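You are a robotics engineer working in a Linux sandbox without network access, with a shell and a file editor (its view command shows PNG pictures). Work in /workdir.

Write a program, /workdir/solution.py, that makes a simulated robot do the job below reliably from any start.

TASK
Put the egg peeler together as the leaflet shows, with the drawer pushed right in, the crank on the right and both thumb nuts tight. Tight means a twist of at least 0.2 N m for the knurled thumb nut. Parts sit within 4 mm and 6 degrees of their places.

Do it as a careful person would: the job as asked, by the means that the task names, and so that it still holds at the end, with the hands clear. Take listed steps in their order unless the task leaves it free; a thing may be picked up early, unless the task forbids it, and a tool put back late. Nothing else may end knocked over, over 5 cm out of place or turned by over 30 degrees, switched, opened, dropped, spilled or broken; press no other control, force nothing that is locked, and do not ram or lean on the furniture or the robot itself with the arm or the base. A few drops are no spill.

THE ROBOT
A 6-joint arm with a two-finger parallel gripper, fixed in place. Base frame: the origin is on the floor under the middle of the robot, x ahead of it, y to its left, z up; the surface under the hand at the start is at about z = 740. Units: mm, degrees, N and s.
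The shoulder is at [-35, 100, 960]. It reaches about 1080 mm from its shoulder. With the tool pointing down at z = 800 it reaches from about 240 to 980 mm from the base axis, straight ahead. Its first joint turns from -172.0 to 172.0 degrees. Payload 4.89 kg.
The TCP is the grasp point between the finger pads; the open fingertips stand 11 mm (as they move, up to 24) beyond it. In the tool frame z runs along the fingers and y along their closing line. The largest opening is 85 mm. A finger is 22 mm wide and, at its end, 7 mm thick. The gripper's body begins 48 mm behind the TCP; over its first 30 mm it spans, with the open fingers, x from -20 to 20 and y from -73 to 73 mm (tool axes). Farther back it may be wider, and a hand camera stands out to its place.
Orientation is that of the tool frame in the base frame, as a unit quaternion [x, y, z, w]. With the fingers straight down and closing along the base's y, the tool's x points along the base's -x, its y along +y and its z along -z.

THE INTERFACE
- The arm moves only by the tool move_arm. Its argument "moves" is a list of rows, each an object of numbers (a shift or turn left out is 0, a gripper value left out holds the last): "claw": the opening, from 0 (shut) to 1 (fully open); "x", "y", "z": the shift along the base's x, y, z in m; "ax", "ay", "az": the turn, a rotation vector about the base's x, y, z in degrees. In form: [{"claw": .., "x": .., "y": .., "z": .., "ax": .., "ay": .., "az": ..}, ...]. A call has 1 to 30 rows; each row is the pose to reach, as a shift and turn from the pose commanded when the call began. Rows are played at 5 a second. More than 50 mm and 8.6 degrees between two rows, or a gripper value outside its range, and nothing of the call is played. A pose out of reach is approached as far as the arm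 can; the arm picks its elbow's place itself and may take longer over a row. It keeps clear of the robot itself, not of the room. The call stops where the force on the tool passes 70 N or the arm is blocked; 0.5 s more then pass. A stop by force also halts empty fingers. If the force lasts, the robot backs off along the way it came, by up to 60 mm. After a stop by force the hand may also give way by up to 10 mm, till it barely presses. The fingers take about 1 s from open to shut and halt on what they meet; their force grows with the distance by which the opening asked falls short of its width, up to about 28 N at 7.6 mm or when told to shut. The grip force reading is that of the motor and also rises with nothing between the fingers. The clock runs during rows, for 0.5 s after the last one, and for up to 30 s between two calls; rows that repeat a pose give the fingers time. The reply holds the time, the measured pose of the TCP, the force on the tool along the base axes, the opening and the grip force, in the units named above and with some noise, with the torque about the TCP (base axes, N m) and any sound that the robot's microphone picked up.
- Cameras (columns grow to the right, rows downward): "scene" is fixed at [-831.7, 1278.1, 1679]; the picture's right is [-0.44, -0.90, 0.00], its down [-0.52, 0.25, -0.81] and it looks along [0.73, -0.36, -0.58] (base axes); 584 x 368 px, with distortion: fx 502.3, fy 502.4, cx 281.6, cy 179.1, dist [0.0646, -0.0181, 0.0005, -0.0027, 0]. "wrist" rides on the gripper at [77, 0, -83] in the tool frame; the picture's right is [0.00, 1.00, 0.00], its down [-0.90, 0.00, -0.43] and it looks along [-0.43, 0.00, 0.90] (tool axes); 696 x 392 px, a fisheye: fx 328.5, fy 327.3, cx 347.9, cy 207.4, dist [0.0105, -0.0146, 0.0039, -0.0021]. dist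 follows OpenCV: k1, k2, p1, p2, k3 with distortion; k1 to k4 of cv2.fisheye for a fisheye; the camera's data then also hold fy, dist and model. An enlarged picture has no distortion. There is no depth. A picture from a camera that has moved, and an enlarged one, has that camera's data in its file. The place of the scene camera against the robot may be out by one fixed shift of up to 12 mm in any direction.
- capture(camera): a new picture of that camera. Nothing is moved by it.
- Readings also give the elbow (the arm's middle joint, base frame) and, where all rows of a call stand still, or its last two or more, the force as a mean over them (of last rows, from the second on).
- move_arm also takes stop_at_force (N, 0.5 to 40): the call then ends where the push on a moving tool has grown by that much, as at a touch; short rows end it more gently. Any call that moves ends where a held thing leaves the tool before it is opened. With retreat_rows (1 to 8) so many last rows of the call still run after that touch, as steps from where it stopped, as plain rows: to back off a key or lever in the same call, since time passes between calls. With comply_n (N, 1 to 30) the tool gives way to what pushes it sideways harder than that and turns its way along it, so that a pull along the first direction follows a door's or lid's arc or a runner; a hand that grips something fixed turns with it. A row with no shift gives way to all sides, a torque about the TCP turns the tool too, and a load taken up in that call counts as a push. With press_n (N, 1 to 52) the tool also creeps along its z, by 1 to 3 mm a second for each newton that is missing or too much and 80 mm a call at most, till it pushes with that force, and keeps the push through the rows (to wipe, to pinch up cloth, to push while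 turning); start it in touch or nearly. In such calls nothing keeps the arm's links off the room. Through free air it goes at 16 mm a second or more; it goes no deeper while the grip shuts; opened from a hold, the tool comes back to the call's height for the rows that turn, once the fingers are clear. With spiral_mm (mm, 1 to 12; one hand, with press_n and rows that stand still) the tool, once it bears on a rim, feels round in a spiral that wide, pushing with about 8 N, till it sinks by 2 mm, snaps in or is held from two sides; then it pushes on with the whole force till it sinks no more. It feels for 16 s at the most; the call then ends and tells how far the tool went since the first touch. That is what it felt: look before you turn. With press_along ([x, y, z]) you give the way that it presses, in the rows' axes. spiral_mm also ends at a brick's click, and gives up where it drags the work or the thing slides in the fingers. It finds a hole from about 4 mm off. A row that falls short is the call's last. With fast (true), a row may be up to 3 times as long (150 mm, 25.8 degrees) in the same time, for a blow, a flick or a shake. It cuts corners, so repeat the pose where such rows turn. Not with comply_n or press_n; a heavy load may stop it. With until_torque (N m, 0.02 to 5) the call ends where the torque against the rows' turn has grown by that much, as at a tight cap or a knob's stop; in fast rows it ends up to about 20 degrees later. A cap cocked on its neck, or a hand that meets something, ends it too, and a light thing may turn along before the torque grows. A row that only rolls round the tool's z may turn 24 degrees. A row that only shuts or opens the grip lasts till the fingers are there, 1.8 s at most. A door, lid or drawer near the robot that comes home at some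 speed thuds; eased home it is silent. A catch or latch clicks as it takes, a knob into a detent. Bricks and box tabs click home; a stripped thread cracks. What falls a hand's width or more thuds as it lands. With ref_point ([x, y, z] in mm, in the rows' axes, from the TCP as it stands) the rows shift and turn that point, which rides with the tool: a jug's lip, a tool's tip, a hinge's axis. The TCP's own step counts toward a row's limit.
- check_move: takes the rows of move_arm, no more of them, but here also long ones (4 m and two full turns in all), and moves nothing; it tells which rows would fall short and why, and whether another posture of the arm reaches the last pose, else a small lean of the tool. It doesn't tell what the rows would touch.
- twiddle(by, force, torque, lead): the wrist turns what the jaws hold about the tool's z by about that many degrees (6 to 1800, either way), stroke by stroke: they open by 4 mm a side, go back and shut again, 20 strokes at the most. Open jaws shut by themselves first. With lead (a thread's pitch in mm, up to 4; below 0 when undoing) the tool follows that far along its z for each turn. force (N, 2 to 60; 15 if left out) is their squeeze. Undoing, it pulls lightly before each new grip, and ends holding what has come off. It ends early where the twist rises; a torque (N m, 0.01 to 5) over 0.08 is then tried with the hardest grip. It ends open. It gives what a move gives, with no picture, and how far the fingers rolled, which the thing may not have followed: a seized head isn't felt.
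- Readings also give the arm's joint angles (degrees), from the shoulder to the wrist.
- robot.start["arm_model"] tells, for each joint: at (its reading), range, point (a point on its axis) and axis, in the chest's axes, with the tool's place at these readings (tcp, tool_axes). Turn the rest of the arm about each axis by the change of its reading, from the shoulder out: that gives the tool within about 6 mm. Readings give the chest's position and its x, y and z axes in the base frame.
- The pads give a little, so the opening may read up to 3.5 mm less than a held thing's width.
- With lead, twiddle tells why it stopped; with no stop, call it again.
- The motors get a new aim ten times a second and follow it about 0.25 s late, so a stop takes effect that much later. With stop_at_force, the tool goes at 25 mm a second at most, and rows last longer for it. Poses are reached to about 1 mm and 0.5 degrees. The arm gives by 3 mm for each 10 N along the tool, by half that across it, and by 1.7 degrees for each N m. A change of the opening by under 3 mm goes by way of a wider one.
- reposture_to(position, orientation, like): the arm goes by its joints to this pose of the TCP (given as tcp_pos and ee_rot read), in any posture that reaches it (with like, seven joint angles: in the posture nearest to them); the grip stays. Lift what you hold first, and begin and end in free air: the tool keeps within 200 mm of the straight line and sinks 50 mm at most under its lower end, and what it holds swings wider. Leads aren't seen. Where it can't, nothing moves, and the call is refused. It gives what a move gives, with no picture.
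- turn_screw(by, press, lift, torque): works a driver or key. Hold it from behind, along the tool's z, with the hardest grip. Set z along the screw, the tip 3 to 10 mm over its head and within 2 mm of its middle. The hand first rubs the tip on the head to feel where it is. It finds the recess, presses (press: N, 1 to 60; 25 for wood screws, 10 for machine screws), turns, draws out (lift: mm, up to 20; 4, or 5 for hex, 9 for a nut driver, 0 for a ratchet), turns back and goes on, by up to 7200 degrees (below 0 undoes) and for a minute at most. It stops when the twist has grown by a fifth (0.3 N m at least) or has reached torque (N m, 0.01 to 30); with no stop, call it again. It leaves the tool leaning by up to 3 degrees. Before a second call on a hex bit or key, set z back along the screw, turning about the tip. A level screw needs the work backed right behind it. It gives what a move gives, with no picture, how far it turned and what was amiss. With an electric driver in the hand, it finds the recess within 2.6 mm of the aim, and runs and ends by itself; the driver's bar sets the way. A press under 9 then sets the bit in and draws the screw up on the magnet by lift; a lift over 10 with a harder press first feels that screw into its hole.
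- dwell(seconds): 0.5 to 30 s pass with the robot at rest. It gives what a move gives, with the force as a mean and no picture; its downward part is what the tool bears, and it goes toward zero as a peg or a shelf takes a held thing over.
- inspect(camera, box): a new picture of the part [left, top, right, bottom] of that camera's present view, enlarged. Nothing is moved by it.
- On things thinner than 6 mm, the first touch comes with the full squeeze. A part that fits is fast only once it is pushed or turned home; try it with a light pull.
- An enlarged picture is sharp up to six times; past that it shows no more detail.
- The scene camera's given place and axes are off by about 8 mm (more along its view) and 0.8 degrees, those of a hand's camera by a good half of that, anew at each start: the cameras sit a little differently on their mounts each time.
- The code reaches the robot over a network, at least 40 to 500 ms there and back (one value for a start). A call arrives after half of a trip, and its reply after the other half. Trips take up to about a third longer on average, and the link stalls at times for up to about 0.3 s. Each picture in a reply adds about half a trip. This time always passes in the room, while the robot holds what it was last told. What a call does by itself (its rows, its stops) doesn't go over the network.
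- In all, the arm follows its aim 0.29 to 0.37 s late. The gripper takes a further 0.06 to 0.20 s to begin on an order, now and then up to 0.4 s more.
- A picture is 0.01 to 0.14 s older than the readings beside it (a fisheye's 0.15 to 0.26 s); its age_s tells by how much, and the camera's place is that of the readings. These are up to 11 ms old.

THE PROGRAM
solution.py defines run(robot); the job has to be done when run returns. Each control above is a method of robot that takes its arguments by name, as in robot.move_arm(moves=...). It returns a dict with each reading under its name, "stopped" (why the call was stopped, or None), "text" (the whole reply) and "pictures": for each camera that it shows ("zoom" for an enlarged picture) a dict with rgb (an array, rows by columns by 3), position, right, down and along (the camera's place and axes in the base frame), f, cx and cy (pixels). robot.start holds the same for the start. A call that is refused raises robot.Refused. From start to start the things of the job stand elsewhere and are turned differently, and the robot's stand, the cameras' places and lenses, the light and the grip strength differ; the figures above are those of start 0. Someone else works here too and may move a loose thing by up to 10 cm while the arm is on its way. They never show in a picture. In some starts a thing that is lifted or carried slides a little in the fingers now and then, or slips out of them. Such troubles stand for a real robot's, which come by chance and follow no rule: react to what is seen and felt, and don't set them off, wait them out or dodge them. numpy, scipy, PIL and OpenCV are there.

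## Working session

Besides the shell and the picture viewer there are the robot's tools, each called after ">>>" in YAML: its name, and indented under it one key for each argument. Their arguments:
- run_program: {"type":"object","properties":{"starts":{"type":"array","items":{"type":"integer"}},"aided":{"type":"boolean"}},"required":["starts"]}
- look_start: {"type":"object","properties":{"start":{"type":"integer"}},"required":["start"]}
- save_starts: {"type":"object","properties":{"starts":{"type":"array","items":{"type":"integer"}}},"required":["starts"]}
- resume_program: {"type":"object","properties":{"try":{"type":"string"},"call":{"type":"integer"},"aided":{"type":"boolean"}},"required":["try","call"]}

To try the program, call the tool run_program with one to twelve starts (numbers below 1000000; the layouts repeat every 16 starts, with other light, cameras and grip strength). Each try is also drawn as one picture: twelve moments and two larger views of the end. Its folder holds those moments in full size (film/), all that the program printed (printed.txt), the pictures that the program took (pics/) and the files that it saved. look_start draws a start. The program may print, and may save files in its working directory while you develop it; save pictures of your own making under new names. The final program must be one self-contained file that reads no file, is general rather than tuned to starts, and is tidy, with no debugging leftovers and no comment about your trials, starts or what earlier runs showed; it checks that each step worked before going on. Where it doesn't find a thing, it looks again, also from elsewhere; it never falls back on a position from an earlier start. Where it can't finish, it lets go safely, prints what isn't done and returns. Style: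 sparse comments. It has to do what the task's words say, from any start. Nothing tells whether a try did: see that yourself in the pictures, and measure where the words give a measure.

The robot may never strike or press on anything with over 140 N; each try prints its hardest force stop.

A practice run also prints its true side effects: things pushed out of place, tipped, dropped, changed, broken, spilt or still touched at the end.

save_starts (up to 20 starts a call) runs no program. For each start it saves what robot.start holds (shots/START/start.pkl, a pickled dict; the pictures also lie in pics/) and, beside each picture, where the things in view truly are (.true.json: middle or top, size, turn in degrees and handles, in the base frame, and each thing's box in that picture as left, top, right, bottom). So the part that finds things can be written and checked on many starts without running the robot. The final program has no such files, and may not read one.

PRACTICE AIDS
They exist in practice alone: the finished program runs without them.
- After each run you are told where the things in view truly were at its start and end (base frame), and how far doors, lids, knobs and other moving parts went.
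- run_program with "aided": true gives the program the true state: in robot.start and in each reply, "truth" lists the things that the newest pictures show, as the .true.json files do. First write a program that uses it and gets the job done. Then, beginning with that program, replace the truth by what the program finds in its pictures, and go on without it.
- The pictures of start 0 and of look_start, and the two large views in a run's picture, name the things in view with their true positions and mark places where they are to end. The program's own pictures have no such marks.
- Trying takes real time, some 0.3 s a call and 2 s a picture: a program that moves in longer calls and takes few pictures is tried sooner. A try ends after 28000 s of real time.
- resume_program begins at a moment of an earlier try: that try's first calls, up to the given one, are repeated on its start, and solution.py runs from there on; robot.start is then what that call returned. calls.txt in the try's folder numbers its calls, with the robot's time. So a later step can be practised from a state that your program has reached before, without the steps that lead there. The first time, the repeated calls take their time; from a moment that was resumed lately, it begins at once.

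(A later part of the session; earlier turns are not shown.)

```bash
cd /workdir; cat src/c_vision.py src/d_find.py
```

```text
# ---------------------------------------------------------------- fitting shapes to pictures

CAMERA = np.array([[0, -0.9025, -0.4308, 77], [1, 0, 0, 0], [0, -0.4308, 0.9025, -83], [0, 0, 0, 1]])


class View:
    """A picture with its camera; mount is the error of the camera's seat, in its own axes."""

    def __init__(self, picture, hand=None, gap=85.0, mount=np.eye(4)):
        self.rgb, self.hand, self.gap = np.asarray(picture['rgb']), hand, gap
        self.given = np.eye(4)
        axes = np.array([picture['right'], picture['down'], picture['along']], float).T
        self.given[:3, :3], self.given[:3, 3] = Rotation.from_matrix(axes).as_matrix(), picture['position']
        self.focal = np.array([picture['f'], picture.get('fy', picture['f'])], float)
        self.centre = np.array([picture['cx'], picture['cy']], float)
        self.model, self.dist = picture.get('model'), picture.get('dist')
        self.T = self.given @ mount
        self.tones = np.log(cv2.GaussianBlur(self.rgb.astype(np.float32), (0, 0), 0.9) + 25)

    @property
    def eye(self):
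        return self.T[:3, 3]

    def pixels(self, v):
        k = self.dist
        if self.model == 'fisheye':
            r = norm(v[..., :2]) + 1e-9
            t = np.arctan2(r, v[..., 2]).clip(0, 1.3)
            xy = v[..., :2] * (t * np.polyval([*k[3::-1], 1], t * t) / r)[..., None]
        else:
            xy = v[..., :2] / v[..., 2:].clip(1e-3)
            if self.model:
                xy = xy * np.polyval([k[1], k[0], 1], (xy * xy).sum(-1).clip(0, 1.5))[..., None]
        return xy * self.focal + self.centre

    def project(self, points):
        return self.pixels(apply(inv(self.T), points))

    def rays(self, uv):
        bent, k = (np.asarray(uv, float) - self.centre) / self.focal, self.dist
        size = r = norm(bent) + 1e-9
        if self.model:
            for _ in range(5):
                r = size / np.polyval([*k[3::-1], 1] if self.model == 'fisheye' else [k[1], k[0], 1], r * r)
        t = r if self.model == 'fisheye' else np.arctan(r)
        return np.concatenate([bent * (np.sin(t) / size)[..., None], np.cos(t)[..., None]], -1) @ self.T[:3, :3].T

    def on_level(self, uv, z):
        rays = self.rays(uv)
        return self.eye + rays * ((z - self.eye[2]) / np.minimum(rays[..., 2], -0.02))[..., None]

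    def inside(self, uv, margin=3.0):
        height, width = self.rgb.shape[:2]
        ok = (uv > margin).all(-1) & (uv[..., 0] < width - 1 - margin) & (uv[..., 1] < height - 1 - margin)
        return ok & (norm((uv - self.centre) / self.focal) < 1.0) if self.model == 'fisheye' else ok

    def hidden(self, points, others=()):
        hidden = np.zeros(len(points), bool)
        hand = [] if self.hand is None else [(hand_shape(self.gap), self.hand)]
        for shape, T in [*others, *hand]:
            hidden |= shape.hides(apply(inv(T), points), apply(inv(T), self.eye))
        return hidden


def sample(image, uv):
    uv = uv.astype(np.float32)
    return cv2.remap(image, uv[..., 0], uv[..., 1], cv2.INTER_LINEAR, borderMode=cv2.BORDER_REPLICATE)


class Probes:
    """Edge strength across each visible edge point of a shape, and how the point moves with the pose."""

    def __init__(self, shape, T, view, reach, others=(), thin=1):
        points, tangents, hues = (a[::thin] for a in shape.outline(apply(inv(T), view.eye)))
        world = apply(T, points)
        keep = view.inside(view.project(world)) & ~view.hidden(world, others)
        points, tangents, hues = points[keep], tangents[keep], hues[keep]
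        self.count = len(points)
        if not self.count:
            return
        M = inv(view.T) @ T
        local = apply(M, points)
        self.uv = view.pixels(local)
        along = unit(view.pixels(local + 0.1 * tangents @ M[:3, :3].T) - self.uv)
        self.across = along[:, ::-1] * [1, -1]
        slope = np.stack([((view.pixels(local + 0.01 * e) - self.uv) * self.across).sum(1) * 100
                          for e in (X, Y, Z)], 1)
        self.scale = norm(slope)
        own = slope @ M[:3, :3]
        self.by_pose = np.c_[own, np.radians(np.cross(points, own))]
        self.by_mount = -np.c_[slope, np.radians(np.cross(local, slope))]
        self.half = int(np.clip(reach * np.median(self.scale), 4, 150))
        steps = np.arange(-self.half - 1, self.half + 2)[None, :, None]
        line = self.uv[:, None] + steps * self.across[:, None]
        strips = np.array([sample(view.tones, line + k * along[:, None]) for k in (-1.5, 0, 1.5)])
        strips[:, hues] = 2.5 * (strips[:, hues] - 0.9 * strips[:, hues].mean(-1, keepdims=True))
        a, b, c = strips
        mean = (a + b + c) / 3
        self.slope = norm(mean[:, 2:] - mean[:, :-2]) / 2
        clean = (self.slope - 0.5 * norm(c - a)[:, 1:-1] / 3).clip(0) * view.inside(line[:, 1:-1], 1)
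        self.strength = clean ** 2 / (clean ** 2 + 0.022 ** 2)

    def offsets(self, spread):
        """The nearest good edge to each point, in pixels, and its weight."""
        g = self.slope
        peak = (g[:, 1:-1] >= g[:, :-2]) & (g[:, 1:-1] > g[:, 2:])
        steps = np.arange(1 - self.half, self.half)
        merit = peak * self.strength[:, 1:-1] * g[:, 1:-1] ** 0.3 / (1 + (steps / spread[:, None]) ** 2)
        rows, best = np.arange(self.count), merit.argmax(1)
        left, mid, right = (g[rows, best + k] for k in range(3))
        fine = (0.5 * (left - right) / (left - 2 * mid + right - 1e-9)).clip(-0.5, 0.5)
        return steps[best] + fine, self.strength[rows, best + 1] * peak[rows, best]


class Fit:
    def __init__(self, T, support=0.0, count=0, sigma=np.full(6, np.inf), mount=None):
        self.T, self.support, self.count, self.sigma, self.mount = T, support, count, sigma, mount


def scan(shape, T, views, spans, steps, others=()):
    """The pose on a grid about T at which most edge points meet an edge."""
    grid = np.array(list(itertools.product(*(np.arange(-int(s / h), int(s / h) + 1) * h
                                             for s, h in zip(spans, steps)))), np.float32)
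    lever = np.radians(norm(shape.points).max())
    reach, blur = norm(spans[:3]) + lever * norm(spans[3:]), 0.4 * max(steps[:3])
    total = np.zeros(len(grid))
    for view in views:
        p = Probes(shape, T, view, reach, others, max(1, len(shape.points) // 250))
        if p.count:
            width = max(1, int(round(blur * np.median(p.scale))))
            peaks = p.strength * (p.slope >= ndimage.maximum_filter1d(p.slope, 3, axis=1))
            soft = ndimage.gaussian_filter1d(ndimage.maximum_filter1d(peaks, 2 * width + 1, axis=1), width, axis=1)
            soft = np.pad(soft - 0.5 * ndimage.uniform_filter1d(soft, 12 * width + 1, axis=1), ((0, 0), (1, 1)))
            at = np.rint(grid @ p.by_pose.T.astype(np.float32) + p.half + 1).astype(np.int32).clip(0, 2 * p.half + 2)
            total += soft[np.arange(p.count), at].sum(1)
    total -= 1e-3 * norm(grid)
    return T @ twist(grid[total.argmax()].astype(float))


def refine(shape, T, views, freedom, others=(), spreads=(2.0, 1.2, 0.7, 0.4, 0.3, 0.3), mount=None):
    """Least squares on the edges. freedom holds each axis's prior spread; a given mount is fitted too."""
    weight = 1 / np.maximum(np.r_[freedom, [8] * 3, [1] * 3], 1e-3) ** 2
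    size, start, fit = 6 if mount is None else 12, T, Fit(T)
    for spread in spreads:
        rows, errors, weights, hits = [], [], [], []
        for view in views:
            p = Probes(shape, T, view, 3 * spread, others)
            if p.count:
                wide = np.maximum(spread * p.scale, 0.7)
                offset, good = p.offsets(wide)
                rows.append(np.c_[p.by_pose, p.by_mount][:, :size])
                errors.append(offset)
                weights.append(good / (1 + (offset / wide) ** 2) ** 2 / (4 * wide ** 2))
                hits.append(good * (np.abs(offset) < np.maximum(0.6 * p.scale, 1.0)))
        if not rows:
            return Fit(T)
        J, e, w, hit = map(np.concatenate, (rows, errors, weights, hits))
        drift = np.r_[untwist(inv(start) @ T), np.zeros(6) if mount is None else untwist(mount)]
        H = J.T @ (J * w[:, None]) + np.diag(weight[:size])
        d = np.linalg.solve(H, J.T @ (w * e) - (weight * drift)[:size])
        T = T @ twist(d)
        if mount is not None:
            mount = mount @ twist(d[6:])
            for view in views:
                view.T = view.given @ mount
        fit = Fit(T, float(hit.mean()), len(hit), np.sqrt(np.diag(np.linalg.inv(H))), mount)
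    return fit


# ---------------------------------------------------------------- finding things on the table

class Grid:
    def __init__(self, points, margin, cell):
        points = np.asarray(points)[..., :2].reshape(-1, 2)
        self.cell, self.low = cell, points.min(0) - margin
        self.size = np.ceil((points.max(0) + margin - self.low) / cell).astype(int)
        self.xy = self.low + cell * np.stack(np.indices(self.size), -1)

    def level(self, z):
        return np.dstack([self.xy, np.full(self.size, z)])

    def index(self, points):
        i = np.rint((np.asarray(points)[..., :2] - self.low) / self.cell).astype(int).clip(0, self.size - 1)
        return i[..., 0], i[..., 1]

    def hull(self, points):
        mask = np.zeros(self.size, np.uint8)
        cells = np.rint((np.asarray(points)[:, :2] - self.low) / self.cell).astype(np.int32)
        return cv2.fillConvexPoly(mask, cv2.convexHull(cells[:, ::-1].copy()), 1) > 0

    def distance(self, mask):
        return ndimage.distance_transform_edt(~mask) * self.cell


def areas(mask):
    """For each cell of the mask, the size of its connected patch."""
    labels, _ = ndimage.label(mask)
    return np.bincount(labels.ravel())[labels] * mask


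def disc(radius):
    return norm(np.stack(np.indices((2 * radius + 1,) * 2), -1) - radius) <= radius + 0.3


def rectangle(x, y):
    return np.array([(a, b, 0.0) for a, b in itertools.product(x, y)])


def footprint(shape, T, margin=0.0):
    low, high = (shape.points - shape.radii[:, None]).min(0), (shape.points + shape.radii[:, None]).max(0)
    for a, b, _ in shape.rods:
        low, high = np.min([low, a, b], 0), np.max([high, a, b], 0)
    return apply(T, list(itertools.product(*zip(low - margin, high + margin))))


def tints(image):
    return np.dstack([image[..., 0] - image[..., 1], image[..., 2] - image[..., 1], image.mean(2)])


def paint(colours, low, high):
    """How well colours, as redness, blueness and lightness against the table's, lie in a range."""
    outside = np.maximum(np.subtract(low, colours), colours - high).clip(0) / [0.05, 0.07, 0.15]
    return (1 - norm(outside)).clip(0)


BLUE = (-0.5, 0.13, -0.7), (-0.18, 0.33, 0.4)
WHITE = (-0.06, -0.05, 0.17), (0.04, 0.1, 1.0)
CREAM = (0.01, -0.26, 0.0), (0.12, -0.12, 0.8)
DARK = (-0.08, -0.04, -1.6), (0.04, 0.1, -0.25)
BRASS = (-0.02, -1.3, -1.0), (0.28, -0.38, 0.7)
GREEN = (-0.4, -0.2, -0.6), (-0.07, 0.03, 0.4)
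COPPER = (0.22, -0.6, -0.9), (0.6, -0.15, 0.3)
WOOD = (0.12, -0.45, -1.0), (0.4, -0.13, 0.5)
GREY = (-0.035, -0.06, -0.45), (0.06, 0.04, 0.6)


class Kind:
    """A sort of part: the heights and rolls at which it rests, and the level and spots by which it is found."""

    def __init__(self, shape, count, heights, level, colour, spots, period=180, least=0.25, rolls=(0,)):
        self.shape, self.count, self.heights, self.level = shape, count, heights, level
        self.colour, self.spots, self.period, self.least = colour, np.array(spots, float), period, least
        self.rests = [pose(z=np.mean(heights), roll=roll) for roll in rolls]
        self.on_table = pose(z=heights[0], roll=rolls[0])


def spots_along(xs, y, z):
    return [(x, y, z) for x in xs]


def spots_round(radius, z):
    return [radius * direction(a) + z * Z for a in range(0, 360, 45)]


HANDLE_SPOTS = spots_along((-30, -10, 0, 10, 30), -74, 28)
KINDS = {kind.shape: kind for kind in (
    Kind(FUNNEL, 1, (0, 5), 68.5, BRASS, spots_round(20, 66), 0),
    Kind(DRAWER, 1, (0,), 33.6, WHITE, spots_along((-50, 0, 50), -15, 30) + spots_along((-50, 0, 50), 15, 30)),
    Kind(ROLLER, 2, (15, 21.3), 18, CREAM, spots_along(range(-80, 81, 20), 0, 8)),
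    Kind(PIPE, 1, (6,), 74.3, COPPER, spots_along((-90, -60, -30, 30, 60, 90), 0, 68.3)),
    Kind(GUARD, 1, (6,), 81, GREEN, spots_along(range(-80, 81, 20), 0, 55)),
    Kind(BAR, 2, (0,), 16, DARK, spots_along((-40, -27, -14, 14, 27, 40), 0, 14), least=0.4),
    Kind(SPIRAL, 1, (15.5,), 15, DARK, spots_along((144, 151, 158), -CRANK, 0), 360, rolls=(8, 172)),
    Kind(NUT, 2, (0,), 14.7, BRASS, spots_round(8, 14), 0, 0.45))}


class Survey:
    """Whole pictures of the table from several places."""

    def __init__(self, views, table, middle):
        self.views, self.table, self.colours, self.clear = views, table, [], []
        for view in views:
            uv = np.stack(np.indices(view.rgb.shape[:2])[::-1], -1)
            far = view.on_level(uv[::4, ::4], table)
            hand = view.hidden(far.reshape(-1, 3)).reshape(far.shape[:2])
            clear = view.inside(uv) & ~ndimage.binary_dilation(hand).repeat(4, 0).repeat(4, 1)[:len(uv), :uv.shape[1]]
            colours = tints(view.tones)
            seen = clear[::4, ::4]
            near = norm(far - middle)[seen]
            grey = colours[::4, ::4][seen][near <= max(400, np.percentile(near, 15))]
            self.colours.append(colours - np.median(grey, 0))
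            self.clear.append(clear.astype(np.float32))

    def mask(self, points):
        for view, clear in zip(self.views, self.clear):
            uv = view.project(points).clip(-2000, 2000).astype(np.int32)
            cv2.fillConvexPoly(clear, cv2.convexHull(uv), 0)

    def layers(self, points):
        """Each picture's colours at the points, with how well it sees them."""
        for view, colours, clear in zip(self.views, self.colours, self.clear):
            uv = view.project(points)
            yield sample(colours, uv), sample(clear, uv) * (400 / norm(points - view.eye).clip(300)) ** 4

    def share(self, points, colour):
        good, total = 0.0, 0.02
        for colours, weight in self.layers(points):
            good, total = good + weight * paint(colours, *colour), total + weight
        return good / total

    def edges(self, grid, z):
        """Edges that lie on a level, as complex numbers of twice their normal's angle."""
        field, total = 0.0, 0.1
        for colours, weight in self.layers(grid.level(z)):
            gx, gy = np.gradient(colours * [1.3, 0.8, 1.0], axis=(0, 1))
            square = ((gx + 1j * gy) ** 2).sum(2)
            weight = ndimage.minimum_filter(weight, 3)
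            field, total = field + weight * square / (np.abs(square) + 0.04 ** 2), total + weight
        return (field / total).astype(np.complex64)

    def guesses(self, kind, grid, allowed, number):
        """The poses at which the part's outline from above best meets the edges and colours."""
        field = self.edges(grid, self.table + kind.level) * allowed
        height = apply(kind.rests[0], kind.spots)[:, 2].mean()
        colour = self.share(grid.level(self.table + height), kind.colour).astype(np.float32) * allowed
        maps = [np.ascontiguousarray(m) for m in (field.real, field.imag, colour)]
        best, which, poses = np.full(grid.size, -1.0, np.float32), np.zeros(grid.size, int), []
        for rest in kind.rests:
            points, tangents, _ = kind.shape.outline(apply(inv(rest), (1, 1, 3000)))
            level = (np.abs(apply(rest, points)[:, 2] - kind.level) < 15) & (np.abs(tangents @ rest[2, :3]) < 0.6)
            points, tangents = points[level], tangents[level]
            size = norm(points[:, :2]).max()
            half = int(size / grid.cell) + 3
            if not poses:
                shape = [fft.next_fast_len(n + half, True) for n in grid.size]
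                maps = fft.rfft2(maps, shape)
            for yaw in np.arange(0, kind.period or 1e-3, np.degrees(1.4 * grid.cell / size)):
                T, stamp = pose(yaw=yaw) @ rest, np.zeros((3, *shape), np.float32)
                angle = 2 * np.arctan2(*(tangents @ T[1::-1, :3].T).T)
                for layer, where, values in zip(stamp, (points, points, kind.spots),
                                                (-np.cos(angle), -np.sin(angle), 0.3)):
                    np.add.at(layer, tuple(-np.rint(apply(T, where)[:, :2] / grid.cell).astype(int).T),
                              values / len(where))
                score = fft.irfft2((maps * fft.rfft2(stamp)).sum(0), shape)[:grid.size[0], :grid.size[1]]
                which[score > best] = len(poses)
                best = np.maximum(best, score)
                poses.append(T)
        for _ in range(number):
            at = np.unravel_index(best.argmax(), best.shape)
            yield pose(*grid.xy[at], self.table) @ poses[which[at]]
            best[norm(grid.xy - grid.xy[at]) < 18] = -1

    def find(self, kind, grid, allowed, others=(), spare=2):
        """Fits of that sort of part, the likeliest first, each with its merit."""
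        found = []
        for T in self.guesses(kind, grid, allowed, spare + kind.count):
            views = [view for view, clear in zip(self.views, self.clear) if sample(clear, view.project(T[None, None, :3, 3]))]
            views = sorted(views, key=lambda view: norm(view.eye - T[:3, 3]))[:4]
            if kind.shape is DRAWER:
                T = max(T, T @ pose(yaw=180), key=lambda T: self.contrast(apply(T, HANDLE_SPOTS)))
            T = scan(kind.shape, T, views, (15, 4, 3, 0, 0, 2 * bool(kind.period)), (1.5, 1, 3, 1, 1, 1), others)
            T = refine(kind.shape, T, views, (3, 3, 3, 0.1, 0.1, 2), others, (1.5, 1.0)).T
            T[2, 3] = min(np.add(kind.heights, self.table), key=lambda z: abs(T[2, 3] + 1 - z))
            fit = refine(kind.shape, T, views, (3, 3, 0, 0.1, 0.1, 2), others, (1.0, 0.7))
            fit.merit = fit.support * (0.4 + 0.6 * self.share(apply(fit.T, kind.spots)[None], kind.colour).mean())
            found.append(fit)
        return sorted(found, key=lambda fit: -fit.merit)

    def parts(self, wanted, grid, allowed, others=()):
        """The (shape, pose) of the wanted shapes that are seen."""
        found, allowed = [], allowed.copy()
        for shape, kind in KINDS.items():
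            left = wanted.count(shape)
            for fit in self.find(kind, grid, allowed, [*others, *found]) if left else ():
                if left and fit.merit > kind.least and allowed[grid.index(fit.T[:3, 3])]:
                    found.append((shape, fit.T))
                    allowed &= ~grid.hull(footprint(shape, fit.T, 4))
                    left -= 1
        return found

    def bare(self, grid):
        """Where some picture shows a wide stretch of smooth grey table."""
        votes = np.zeros(grid.size)
        for colours, weight in self.layers(grid.level(self.table)):
            gx, gy = np.gradient(colours, axis=(0, 1))
            smooth = (np.hypot(norm(gx), norm(gy)) < 0.045) & (paint(colours, *GREY) > 0.5)
            votes += areas(ndimage.binary_opening(smooth & (weight > 0.1))) * grid.cell ** 2 > 5000
        return votes > 0

    def screened(self, grid, boxes):
        """Where the boxes hide the table from all pictures that reach there."""
        reached, seen = np.zeros((2, *grid.size), bool)
        for view, (_, weight) in zip(self.views, self.layers(grid.level(self.table))):
            height = view.eye[2] - self.table
            shadows = [grid.hull(view.eye + (box - view.eye) * height / (view.eye[2] - box[:, 2:])) for box in boxes]
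            reached |= weight > 0.1
            seen |= (weight > 0.1) & ~np.any(shadows, 0)
        return reached & ~seen

    def contrast(self, points):
        """How much lighter the middle points are than the two outer ones."""
        light, total = 0.0, 1e-3
        for colours, weight in self.layers(points[None]):
            light += weight.min() * (np.median(colours[0, 1:-1, 2]) - colours[0, [0, -1], 2].max())
            total += weight.min()
        return light / total

    def frame(self, grid):
        """The rough place of the largest blue thing, if it has the frame's size; front and back are not told apart."""
        blue = np.min([self.share(grid.level(self.table + z), BLUE) for z in (5, 50, 95)], 0) > 0.45
        sizes = areas(ndimage.binary_opening(blue, iterations=3))
        if sizes.max() * grid.cell ** 2 < 0.5 * 4 * WALL_OUT * HALF_DEPTH:
            return None
        cells = grid.xy[sizes == sizes.max()]
        centre, (a, b), angle = cv2.minAreaRect(cells.astype(np.float32))
        return pose(*centre, self.table, angle + (0 if a > b else 90))


def place_frame(rough, view, reach=24):
    """The frame in one picture, from a rough guess."""
    fits = []
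    for turn in (0, 180):
        T = scan(FRAME, rough @ pose(yaw=turn), [view], (reach, reach, 6, 0, 0, 12), (2.5, 2.5, 6, 1, 1, 1.5))
        fits.append(refine(FRAME, T, [view], (9, 9, 9, 1, 1, 3), spreads=(3, 2, 1.5, 1.0, 0.7, 0.4, 0.3)))
    return max(fits, key=lambda fit: fit.support)


def calibrate(rough, views, wide):
    """The frame's pose and the camera's seat, from pictures that look at the frame from different sides."""
    first = max((place_frame(rough, view) for view in views[:3]), key=lambda fit: fit.support)
    rows, sides, good = [], [], []
    for view in views:
        T = scan(FRAME, first.T, [view], (18, 18, 12, 0, 0, 0), (2, 2, 3, 1, 1, 1))
        fit = refine(FRAME, T, [view], (9, 9, 9, 1, 1, 1), spreads=(2, 1.5, 1.0, 0.7, 0.4, 0.3))
        if fit.support > 0.7 * first.support:
            R, arm = view.given[:3, :3], fit.T[:3, 3] - view.eye
            rows.append(np.c_[np.eye(3), -R, np.radians(np.cross(arm, R.T).T)])
            sides.append(fit.T[:3, 3])
            good.append(view)
    if len(good) < 3:
        return Fit(first.T)
    prior = np.c_[np.zeros((6, 3)), np.diag([0.03] * 3 + [0.5] * 3)]
    d = np.linalg.lstsq(np.vstack([*rows, prior]), np.r_[np.ravel(sides), np.zeros(6)], rcond=None)[0]
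    fit = Fit(pose(*d[:3], heading(first.T)), mount=twist(d[3:]))
    for used in (good, good + wide):
        for view in used:
            view.T = view.given @ fit.mount
        fit = refine(FRAME, fit.T, used, (5, 5, 5, 0.01, 0.01, 2), mount=fit.mount)
    return fit
```

```bash
cd /workdir; cat src/e_arm.py src/f_bench.py
```

```text
# ---------------------------------------------------------------- the arm

MAX_GAP, SWING_RADIUS = 85.0, 740.0


class Arm:
    """Moves the tool along straight paths, and takes the hand camera's pictures."""

    def __init__(self, robot):
        self.robot, self.reading = robot, robot.start
        self.aim, self.landings = self.T, np.full(2, 4)
        self.mount = np.eye(4)
        self.lens = View(robot.start['pictures']['wrist'])
        self.lens_shift = self.lens.eye - (self.T @ CAMERA)[:3, 3]
        model = robot.start['arm_model']
        points, axis = np.array(model['point']), np.array(model['axis'][1])
        flat = points - np.outer(points @ axis, axis)
        self.shoulder = points[0] + robot.start['chest position']
        self.span = norm(flat[3] - flat[1]) + norm(flat[4] - flat[3])
        self.offset, self.wrist = (points[6] - points[0]) @ axis, norm(flat[6] - flat[4] - (flat[6] - flat[4])[2] * Z)
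        self.length = (points[4] - model['tcp']) @ -np.array(model['tool_axes'][2])

    @property
    def T(self):
        T = pose(*self.reading['tcp_pos'])
        T[:3, :3] = Rotation.from_quat(self.reading['ee_rot']).as_matrix()
        return T

    @property
    def gap(self):
        return self.reading['finger_gap']

    @property
    def force(self):
        return np.array(self.reading.get('mean force', self.reading['ft_force']))

    @property
    def torque(self):
        return np.array(self.reading['ft_torque'])

    @property
    def relaxed(self):
        return norm(self.force) < 5 and norm(self.torque) < 0.4

    def posture(self, T):
        """The first and last joint's angles at T, and the reach that is left."""
        w = T[:3, 3] - self.length * T[:3, 2] - self.shoulder
        first = bearing(w) - np.degrees(np.arcsin(min(1.0, self.offset / norm(w[:2]))))
        side = direction(first + 90)
        link = unit(np.cross(side, T[:3, 2]))
        last = np.degrees(np.arctan2(np.cross(link, T[:3, 0]) @ T[:3, 2], link @ T[:3, 0]))
        return first, last, self.span - norm(w + self.wrist * link - self.offset * side)

    def reaches(self, T, spare=6.0, turn=170.0):
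        _, last, left = self.posture(T)
        return left > spare and abs(last) < turn and norm(T[:2, 3] - self.shoulder[:2]) > 260

    def outward(self, point):
        return bearing(point[:2] - self.shoulder[:2])

    def within_reach(self, T):
        """T drawn toward the base as far as it takes."""
        T = T.copy()
        while self.posture(T)[2] < 8 and norm(T[:2, 3] - self.shoulder[:2]) > 300:
            T[:3, 3] -= 5 * direction(self.outward(T[:3, 3]))
        return T

    def unwound(self, T):
        first, last, _ = self.posture(T)
        angles = tool_angles(T)
        angles[0] = first - last + wrap(angles[0] - first + last)
        return np.r_[T[:3, 3], angles]

    def call(self, name, **arguments):
        try:
            self.reading = getattr(self.robot, name)(**arguments)
        except self.robot.Refused as error:
            raise Trouble(f'{name} was refused: {error}')
        return self.reading

    def lose_aim(self):
        self.aim, self.landings = self.T, np.ones(2, int)

    def play(self, poses, gap=None, **options):
        """One call; returns why it stopped, or None."""
        rows = []
        for T in poses:
            turn = Rotation.from_matrix(T[:3, :3] @ self.aim[:3, :3].T).as_rotvec(degrees=True)
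            values = map(float, [*(T[:3, 3] - self.aim[:3, 3]) / 1000, *turn])
            rows.append(dict(zip(('x', 'y', 'z', 'ax', 'ay', 'az'), values)))
            if gap is not None:
                rows[-1]['claw'] = float(np.clip(gap / MAX_GAP, 0, 1))
        start = self.aim
        stopped = self.call('move_arm', moves=rows, **options)['stopped']
        self.aim = poses[-1].copy()
        if stopped and 'left the tool' in stopped:
            self.lose_aim()
            raise Trouble('it slipped out of the fingers')
        if stopped:
            way = unit(self.aim[:3, 3] - start[:3, 3])
            self.aim[:3, 3] += way * ((self.T - self.aim)[:3, 3] @ way)
        miss = untwist(inv(self.aim) @ self.T).reshape(2, 3)
        astray = (norm(miss) > [3, 1.5]).any()
        if astray and (stopped or self.relaxed):
            self.lose_aim()
        elif not stopped and self.relaxed:
            # The motors land about their aim, so the mean landing tells where that aim is.
            moved = np.max([norm(untwist(inv(start) @ T).reshape(2, 3)) for T in poses], 0) > [10, 3]
            self.landings = np.minimum(self.landings + moved, 10)
            self.aim = self.aim @ twist((miss * (moved / self.landings)[:, None]).ravel())
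        return stopped

    def move(self, *targets, gap=None, step=45.0, turn=8.0, rest=1, free=False, **options):
        """Straight through the targets. Only in free air may the wrist take the long way round."""
        poses, a = [], self.unwound(self.aim)
        for target in targets:
            b = self.unwound(target)
            if not free and (abs(b[3] - a[3]) > 180 or self.posture(target)[2] < 0):
                raise Trouble('a pose is out of reach')
            n = int(max(1, np.ceil(norm(b[:3] - a[:3]) / step), np.ceil(np.abs(b[3:] - a[3:]).sum() / turn)))
            poses += [tool(v[:3], *v[3:]) for v in np.linspace(a, b, n + 1)[1:]]
            a = b
        poses += poses[-1:] * rest
        while poses:
            turned = [norm(untwist(inv(self.aim) @ T)[3:]) for T in poses[:30]]
            n = next((i for i, angle in enumerate(turned) if angle > 165), len(turned))
            stopped = self.play(poses[:n], gap, **options)
            if stopped:
                return stopped
            poses = poses[n:]
        return None

    def go(self, *targets, **options):
        stopped = self.move(*targets, **options)
        if stopped:
            raise Trouble(f'the arm was stopped: {stopped}')

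    def grip(self, gap):
        self.play([self.aim] * 3, gap)
        return self.gap

    def drawn_in(self, T, radius):
        T = self.within_reach(T)
        T[:3, 3] -= max(0.0, norm(T[:2, 3] - self.shoulder[:2]) - radius) * direction(self.outward(T[:3, 3]))
        return T

    def travel(self, target, height, **options):
        """Up to the height, across, and down to the target; wide turns are made nearer to the base."""
        def column(T):
            rise = max(0.0, height - T[2, 3])
            top = self.within_reach(raised(T, rise))
            while rise > 0 and self.posture(raised(T, rise))[2] < 8:
                rise -= 5
            return [raised(T, max(rise, 0)), top, self.drawn_in(top, SWING_RADIUS) if wide else top]
        change = self.unwound(target) - self.unwound(self.aim)
        wide = abs(change[3]) > 25 or norm(change[:2]) > 200
        way = [self.aim, *column(self.aim), *column(target)[::-1], target]
        self.go(*[b for a, b in zip(way, way[1:]) if np.abs(a - b).max() > 1e-3] or [target], free=True, **options)

    def square_up(self, T, tolerance):
        """Swings the wrist to and fro until it lands on T's heading."""
        self.go(T)
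        for attempt in range(10):
            if abs(untwist(self.T @ inv(T))[5]) < tolerance:
                break
            self.go(T @ pose(yaw=(3.5 + 0.3 * attempt) * (-1) ** attempt), T)

    def look(self, points=None, whole=False):
        """The whole picture, or enlarged: the part of it that holds the points, or its whole middle."""
        if points is None and not whole:
            picture = self.robot.capture(camera='wrist')['pictures']['wrist']
        else:
            self.lens.T = self.T @ CAMERA @ self.mount
            size = np.array(self.lens.rgb.shape[1::-1])
            uv = np.array([(0, 0), size]) if whole else self.lens.project(points)
            low, high = (uv.min(0) - 12).clip([120, 0], size - [180, 60]), (uv.max(0) + 12).clip(60, size - [120, 0])
            box = [int(v) for v in (*low, *np.maximum(high, low + 60))]
            picture = self.robot.inspect(camera='wrist', box=box)['pictures']['zoom']
        view = View({**picture, 'position': picture['position'] - self.lens_shift}, None, self.gap, self.mount)
        view.hand = view.given @ inv(CAMERA)
        return view

    def viewpoint(self, target, distance, yaw, pitch, floor):
        """A pose above the floor level from which the camera sees the target, leaning outward if reach asks for it."""
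        axis = np.cross(direction(self.outward(target)), Z)
        for extra, angle in itertools.product(range(0, 400, 20), range(0, 50, 5)):
            T = twist(np.r_[0, 0, 0, axis * angle]) @ tool((0, 0, 0), yaw, pitch)
            T[:3, 3] = target - apply(T @ CAMERA, (distance + extra) * np.array([0, -0.17, 0.98]))
            if self.reaches(T) and T[2, 3] >= floor:
                return T
        return None


# ---------------------------------------------------------------- what lies where

TABLE, WOOD_TOP = 740.0, 23.0


class Part:
    def __init__(self, shape, T):
        self.shape, self.T, self.stubborn = shape, T, 0.0

    def __iter__(self):
        return iter((self.shape, self.T))


def frame_box(F):
    return apply(F, list(itertools.product((-WALL_OUT, WALL_OUT), (-HALF_DEPTH, HALF_DEPTH), (0, WALL_TOP))))


class Bench:
    """The frame, the parts in it and about it, and maps of the rest of the table."""

    def __init__(self, arm):
        self.arm, self.F, self.loose, self.fitted = arm, None, [], []
        self.missing = [kind.shape for kind in KINDS.values() for _ in range(kind.count)]
        scene = View(arm.robot.start['pictures']['scene'])
        self.middle = arm.outward(scene.on_level(scene.centre, TABLE))
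        self.tours, self.calibrated = 0, False

    @property
    def table(self):
        return TABLE if self.F is None else self.F[2, 3]

    @property
    def top(self):
        """The level of the highest thing that the hand passes over."""
        return max(apply(T, shape.points)[:, 2].max() for shape, T in self.built())

    def built(self):
        return [(FRAME, self.F), *((shape, self.F @ T) for shape, T in self.fitted)]

    def things(self, but=None):
        return [*self.built()[but is FRAME:], *(part for part in self.loose if part is not but)]

    def polar(self, radius, angle, z):
        return self.arm.shoulder * [1, 1, 0] + radius * direction(self.middle + angle) + z * Z

    def tour(self):
        """Whole pictures from three arcs over the table; each tour takes them from other places."""
        arm, views = self.arm, []
        aside, inward = (0, 11, -11, 22, -22)[self.tours % 5], 50 * (self.tours % 2)
        self.tours += 1
        for radius, pitch, fan in ((520, -3, (-28, 0, 28)), (690, 0, (22, 0, -22)), (865, 8, (-30, -10, 10, 30))):
            for angle in np.add(fan, aside):
                T = arm.within_reach(tool(self.polar(radius - inward, angle, TABLE + 310), self.middle + angle, pitch))
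                if views:
                    arm.go(T, rest=2)
                else:
                    arm.travel(T, TABLE + 310, gap=6, rest=2)
                views.append(arm.look())
        return views

    def frame_views(self, F, sides, hang=None):
        """Pictures of the frame. A held part hangs so far under the tool; without one the fingers are opened."""
        arm, views, centre = self.arm, [], apply(F, 90 * Z)
        floor = max(TABLE + 230, self.top + 36 + (hang or 24) if self.calibrated else 0)
        for turn, pitch, distance in sides:
            T = arm.viewpoint(centre, distance, arm.outward(centre) + turn, pitch, floor)
            if T is not None:
                arm.travel(T, floor + 20, gap=None if hang else MAX_GAP, rest=2)
                views.append(arm.look(footprint(FRAME, F, 15 * self.calibrated)))
        return views

    def find_frame(self, wide):
        """Finds the frame and, by it, how the camera sits on the hand."""
        centre = self.polar(720, 0, TABLE)
        rough = Survey(wide, TABLE, centre).frame(Grid([centre], 620, 3))
        if rough is None:
            return []
        views = self.frame_views(rough, ((-140, -30, 280), (-75, 0, 250), (0, -25, 340), (0, 15, 240), (75, 0, 250)))
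        fit = calibrate(rough, views[2::-1] + views[3:], wide)
        note('calibrate', fit)  #dev
        if fit.support > 0.5:
            self.F, self.arm.mount, self.calibrated = fit.T, fit.mount, True
        return views

    def follow_frame(self, guess, hang=None):
        """Measures the frame anew near the guess; returns whether it is there."""
        views = self.frame_views(guess, ((-75, 0, 230), (0, -10, 260), (75, 0, 230)), hang)
        T = scan(FRAME, guess, views, (30, 30, 0, 0, 0, 12), (2, 2, 1, 1, 1, 1.5))
        others = [(shape, T @ seat) for shape, seat in self.fitted]
        fit = refine(FRAME, T, views, (5, 5, 0, 0, 0, 3), others)
        note('follow', fit, untwist(inv(guess) @ fit.T))  #dev
        if fit.support > 0.45:
            self.F = fit.T
        return fit.support > 0.45

    def survey(self, needed):
        """Finds the frame and the loose parts, and looks again from elsewhere while a needed one is missing."""
        wide, placed = [], False
        for _ in range(3):
            wide += self.tour()
            if not placed:
                placed = self.calibrated and self.follow_frame(self.F)
            if not placed:
                self.calibrated = False
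                self.find_frame(wide)
                placed = self.calibrated
            if placed:
                self.read(wide)
                if all(len(self.of(shape)) >= self.missing.count(shape) for shape in needed):
                    return
        if not placed:
            raise Trouble('the frame is not to be seen')

    def of(self, shape):
        return [part for part in self.loose if part.shape is shape]

    def read(self, views):
        centre = self.polar(720, 0, self.table)
        grid = self.grid = Grid([centre], 620, 3)
        survey = Survey(views, self.table, centre)
        survey.mask(frame_box(self.F))
        radius = norm(grid.xy - self.arm.shoulder[:2])
        allowed = (radius > 330) & (radius < 1200) & ~grid.hull(footprint(FRAME, self.F, 3))
        self.loose = [Part(*found) for found in survey.parts(self.missing, grid, allowed, self.built())]
        note('loose', [(p.shape.name, untwist(p.T)[[0, 1, 2, 5]].round(1).tolist()) for p in self.loose])  #dev
        self.map_table(Survey(views, self.table, centre))

    def map_table(self, survey):
        """Tells the open table from wooden rests and from unknown things, which count as tall."""
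        grid, base = self.grid, self.arm.shoulder * [1, 1, 0]
        boxes = [frame_box(self.F), *(footprint(*part) for part in self.loose)]
        wood = ndimage.binary_opening(survey.share(grid.level(self.table + 12), WOOD) > 0.5, disc(1))
        labels, _ = ndimage.label(wood)
        near = labels[grid.distance(grid.hull(np.vstack(boxes))) < 60]
        self.wood = ndimage.binary_fill_holes(wood & np.isin(labels, near))
        known = np.any([self.wood, *(grid.hull(footprint(*thing)) for thing in self.things())], 0)
        bare = survey.bare(grid)
        table = areas(ndimage.binary_opening(bare, disc(4))) * grid.cell ** 2 > 30000
        other = ~table & (grid.distance(known) > 16) & (grid.distance(survey.screened(grid, boxes)) > 8)
        labels, _ = ndimage.label(other, np.ones((3, 3)))
        rough = np.bincount(labels.ravel(), ~bare.ravel())[labels] * grid.cell ** 2
        centres = np.array([T[:3, 3] for _, T in self.things()])
        beyond = grid.hull(np.vstack([*boxes, base + 1.8 * (centres - base)]))
        unknown = areas((labels > 0) & (rough > 3000) & beyond) * grid.cell ** 2 > 3000
        unknown = np.any([unknown[grid.index(base[:2] + k * (grid.xy - base[:2]))] for k in np.arange(1, 0.8, -0.01)], 0)
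        self.unknown = (grid.distance(grid.distance(unknown) > 60) > 60) & beyond & ~known
        self.open = beyond & ~self.unknown & ~self.wood
        heights = np.minimum(60 + 2.0 * grid.distance(~self.unknown), 270)
        self.tall = np.dstack([grid.xy, self.table + heights, 0 * heights])[::3, ::3][self.unknown[::3, ::3]]

    def obstacles(self, but=None, wood=True):
        """Points with radii that outline all things."""
        points = [np.c_[apply(T, shape.points), shape.radii] for shape, T in self.things(but)]
        if wood:
            points.append(np.insert(self.grid.level(self.table + WOOD_TOP)[self.wood][::3], 3, 0, axis=1))
        return np.vstack([*points, self.tall])

    def free_places(self, part, frames):
        """Poses on the open table for the part, with costs, away from the frame at any of these poses."""
        grid, rest = self.grid, KINDS[part.shape].on_table
        swept = np.any([grid.hull(footprint(FRAME, F)) for F in frames], 0)
        taken = swept | ~self.open | (norm(grid.xy - self.arm.shoulder[:2]) > 960)
        if part.shape is not DRAWER:
            taken |= grid.hull(apply(frames[-1], rectangle((-170, 170), (-250 if DRAWER in self.missing else -80, 65))))
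        room = grid.distance(np.any([taken, *(grid.hull(footprint(*thing)) for thing in self.things(part))], 0))
        elbow = grid.distance(grid.hull(footprint(FRAME, frames[-1])) | grid.hull(footprint(FRAME, self.F)) | self.unknown)
        cells = grid.level(self.table)[::4, ::4].reshape(-1, 3)
        radius = norm(cells[:, :2] - self.arm.shoulder[:2])
        cells = cells[(radius > 400) & (radius < 890)]
        low, high = np.sort(footprint(part.shape, rest), axis=0)[[0, -1]]
        patch = rectangle(*(np.linspace(a, b, 2 + int((b - a) / 15)) for a, b in zip(low[:2], high[:2])))
        places = []
        for yaw in range(0, KINDS[part.shape].period or 1, 15):
            for turn in {0, 180 * (part.shape is DRAWER)}:
                T = pose(yaw=yaw + turn)
                margin = room[grid.index(cells[:, None] + apply(T, patch))].min(1)
                pinch = cells + apply(T, (0, -70 * (part.shape is DRAWER), 0))
                cost = (0.04 * (35 - margin).clip(0) + 0.03 * (100 - elbow[grid.index(pinch)]).clip(0)
                        + norm(cells - part.T[:3, 3]) / 600 + 0.01 * (norm(pinch[:, :2] - self.arm.shoulder[:2]) - 840).clip(0))
                places += [(pose(*cells[i]) @ T @ rest, cost[i]) for i in np.argsort(cost)[:4] if margin[i] > 10]
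        return sorted(places, key=lambda place: place[1])[:20]
```

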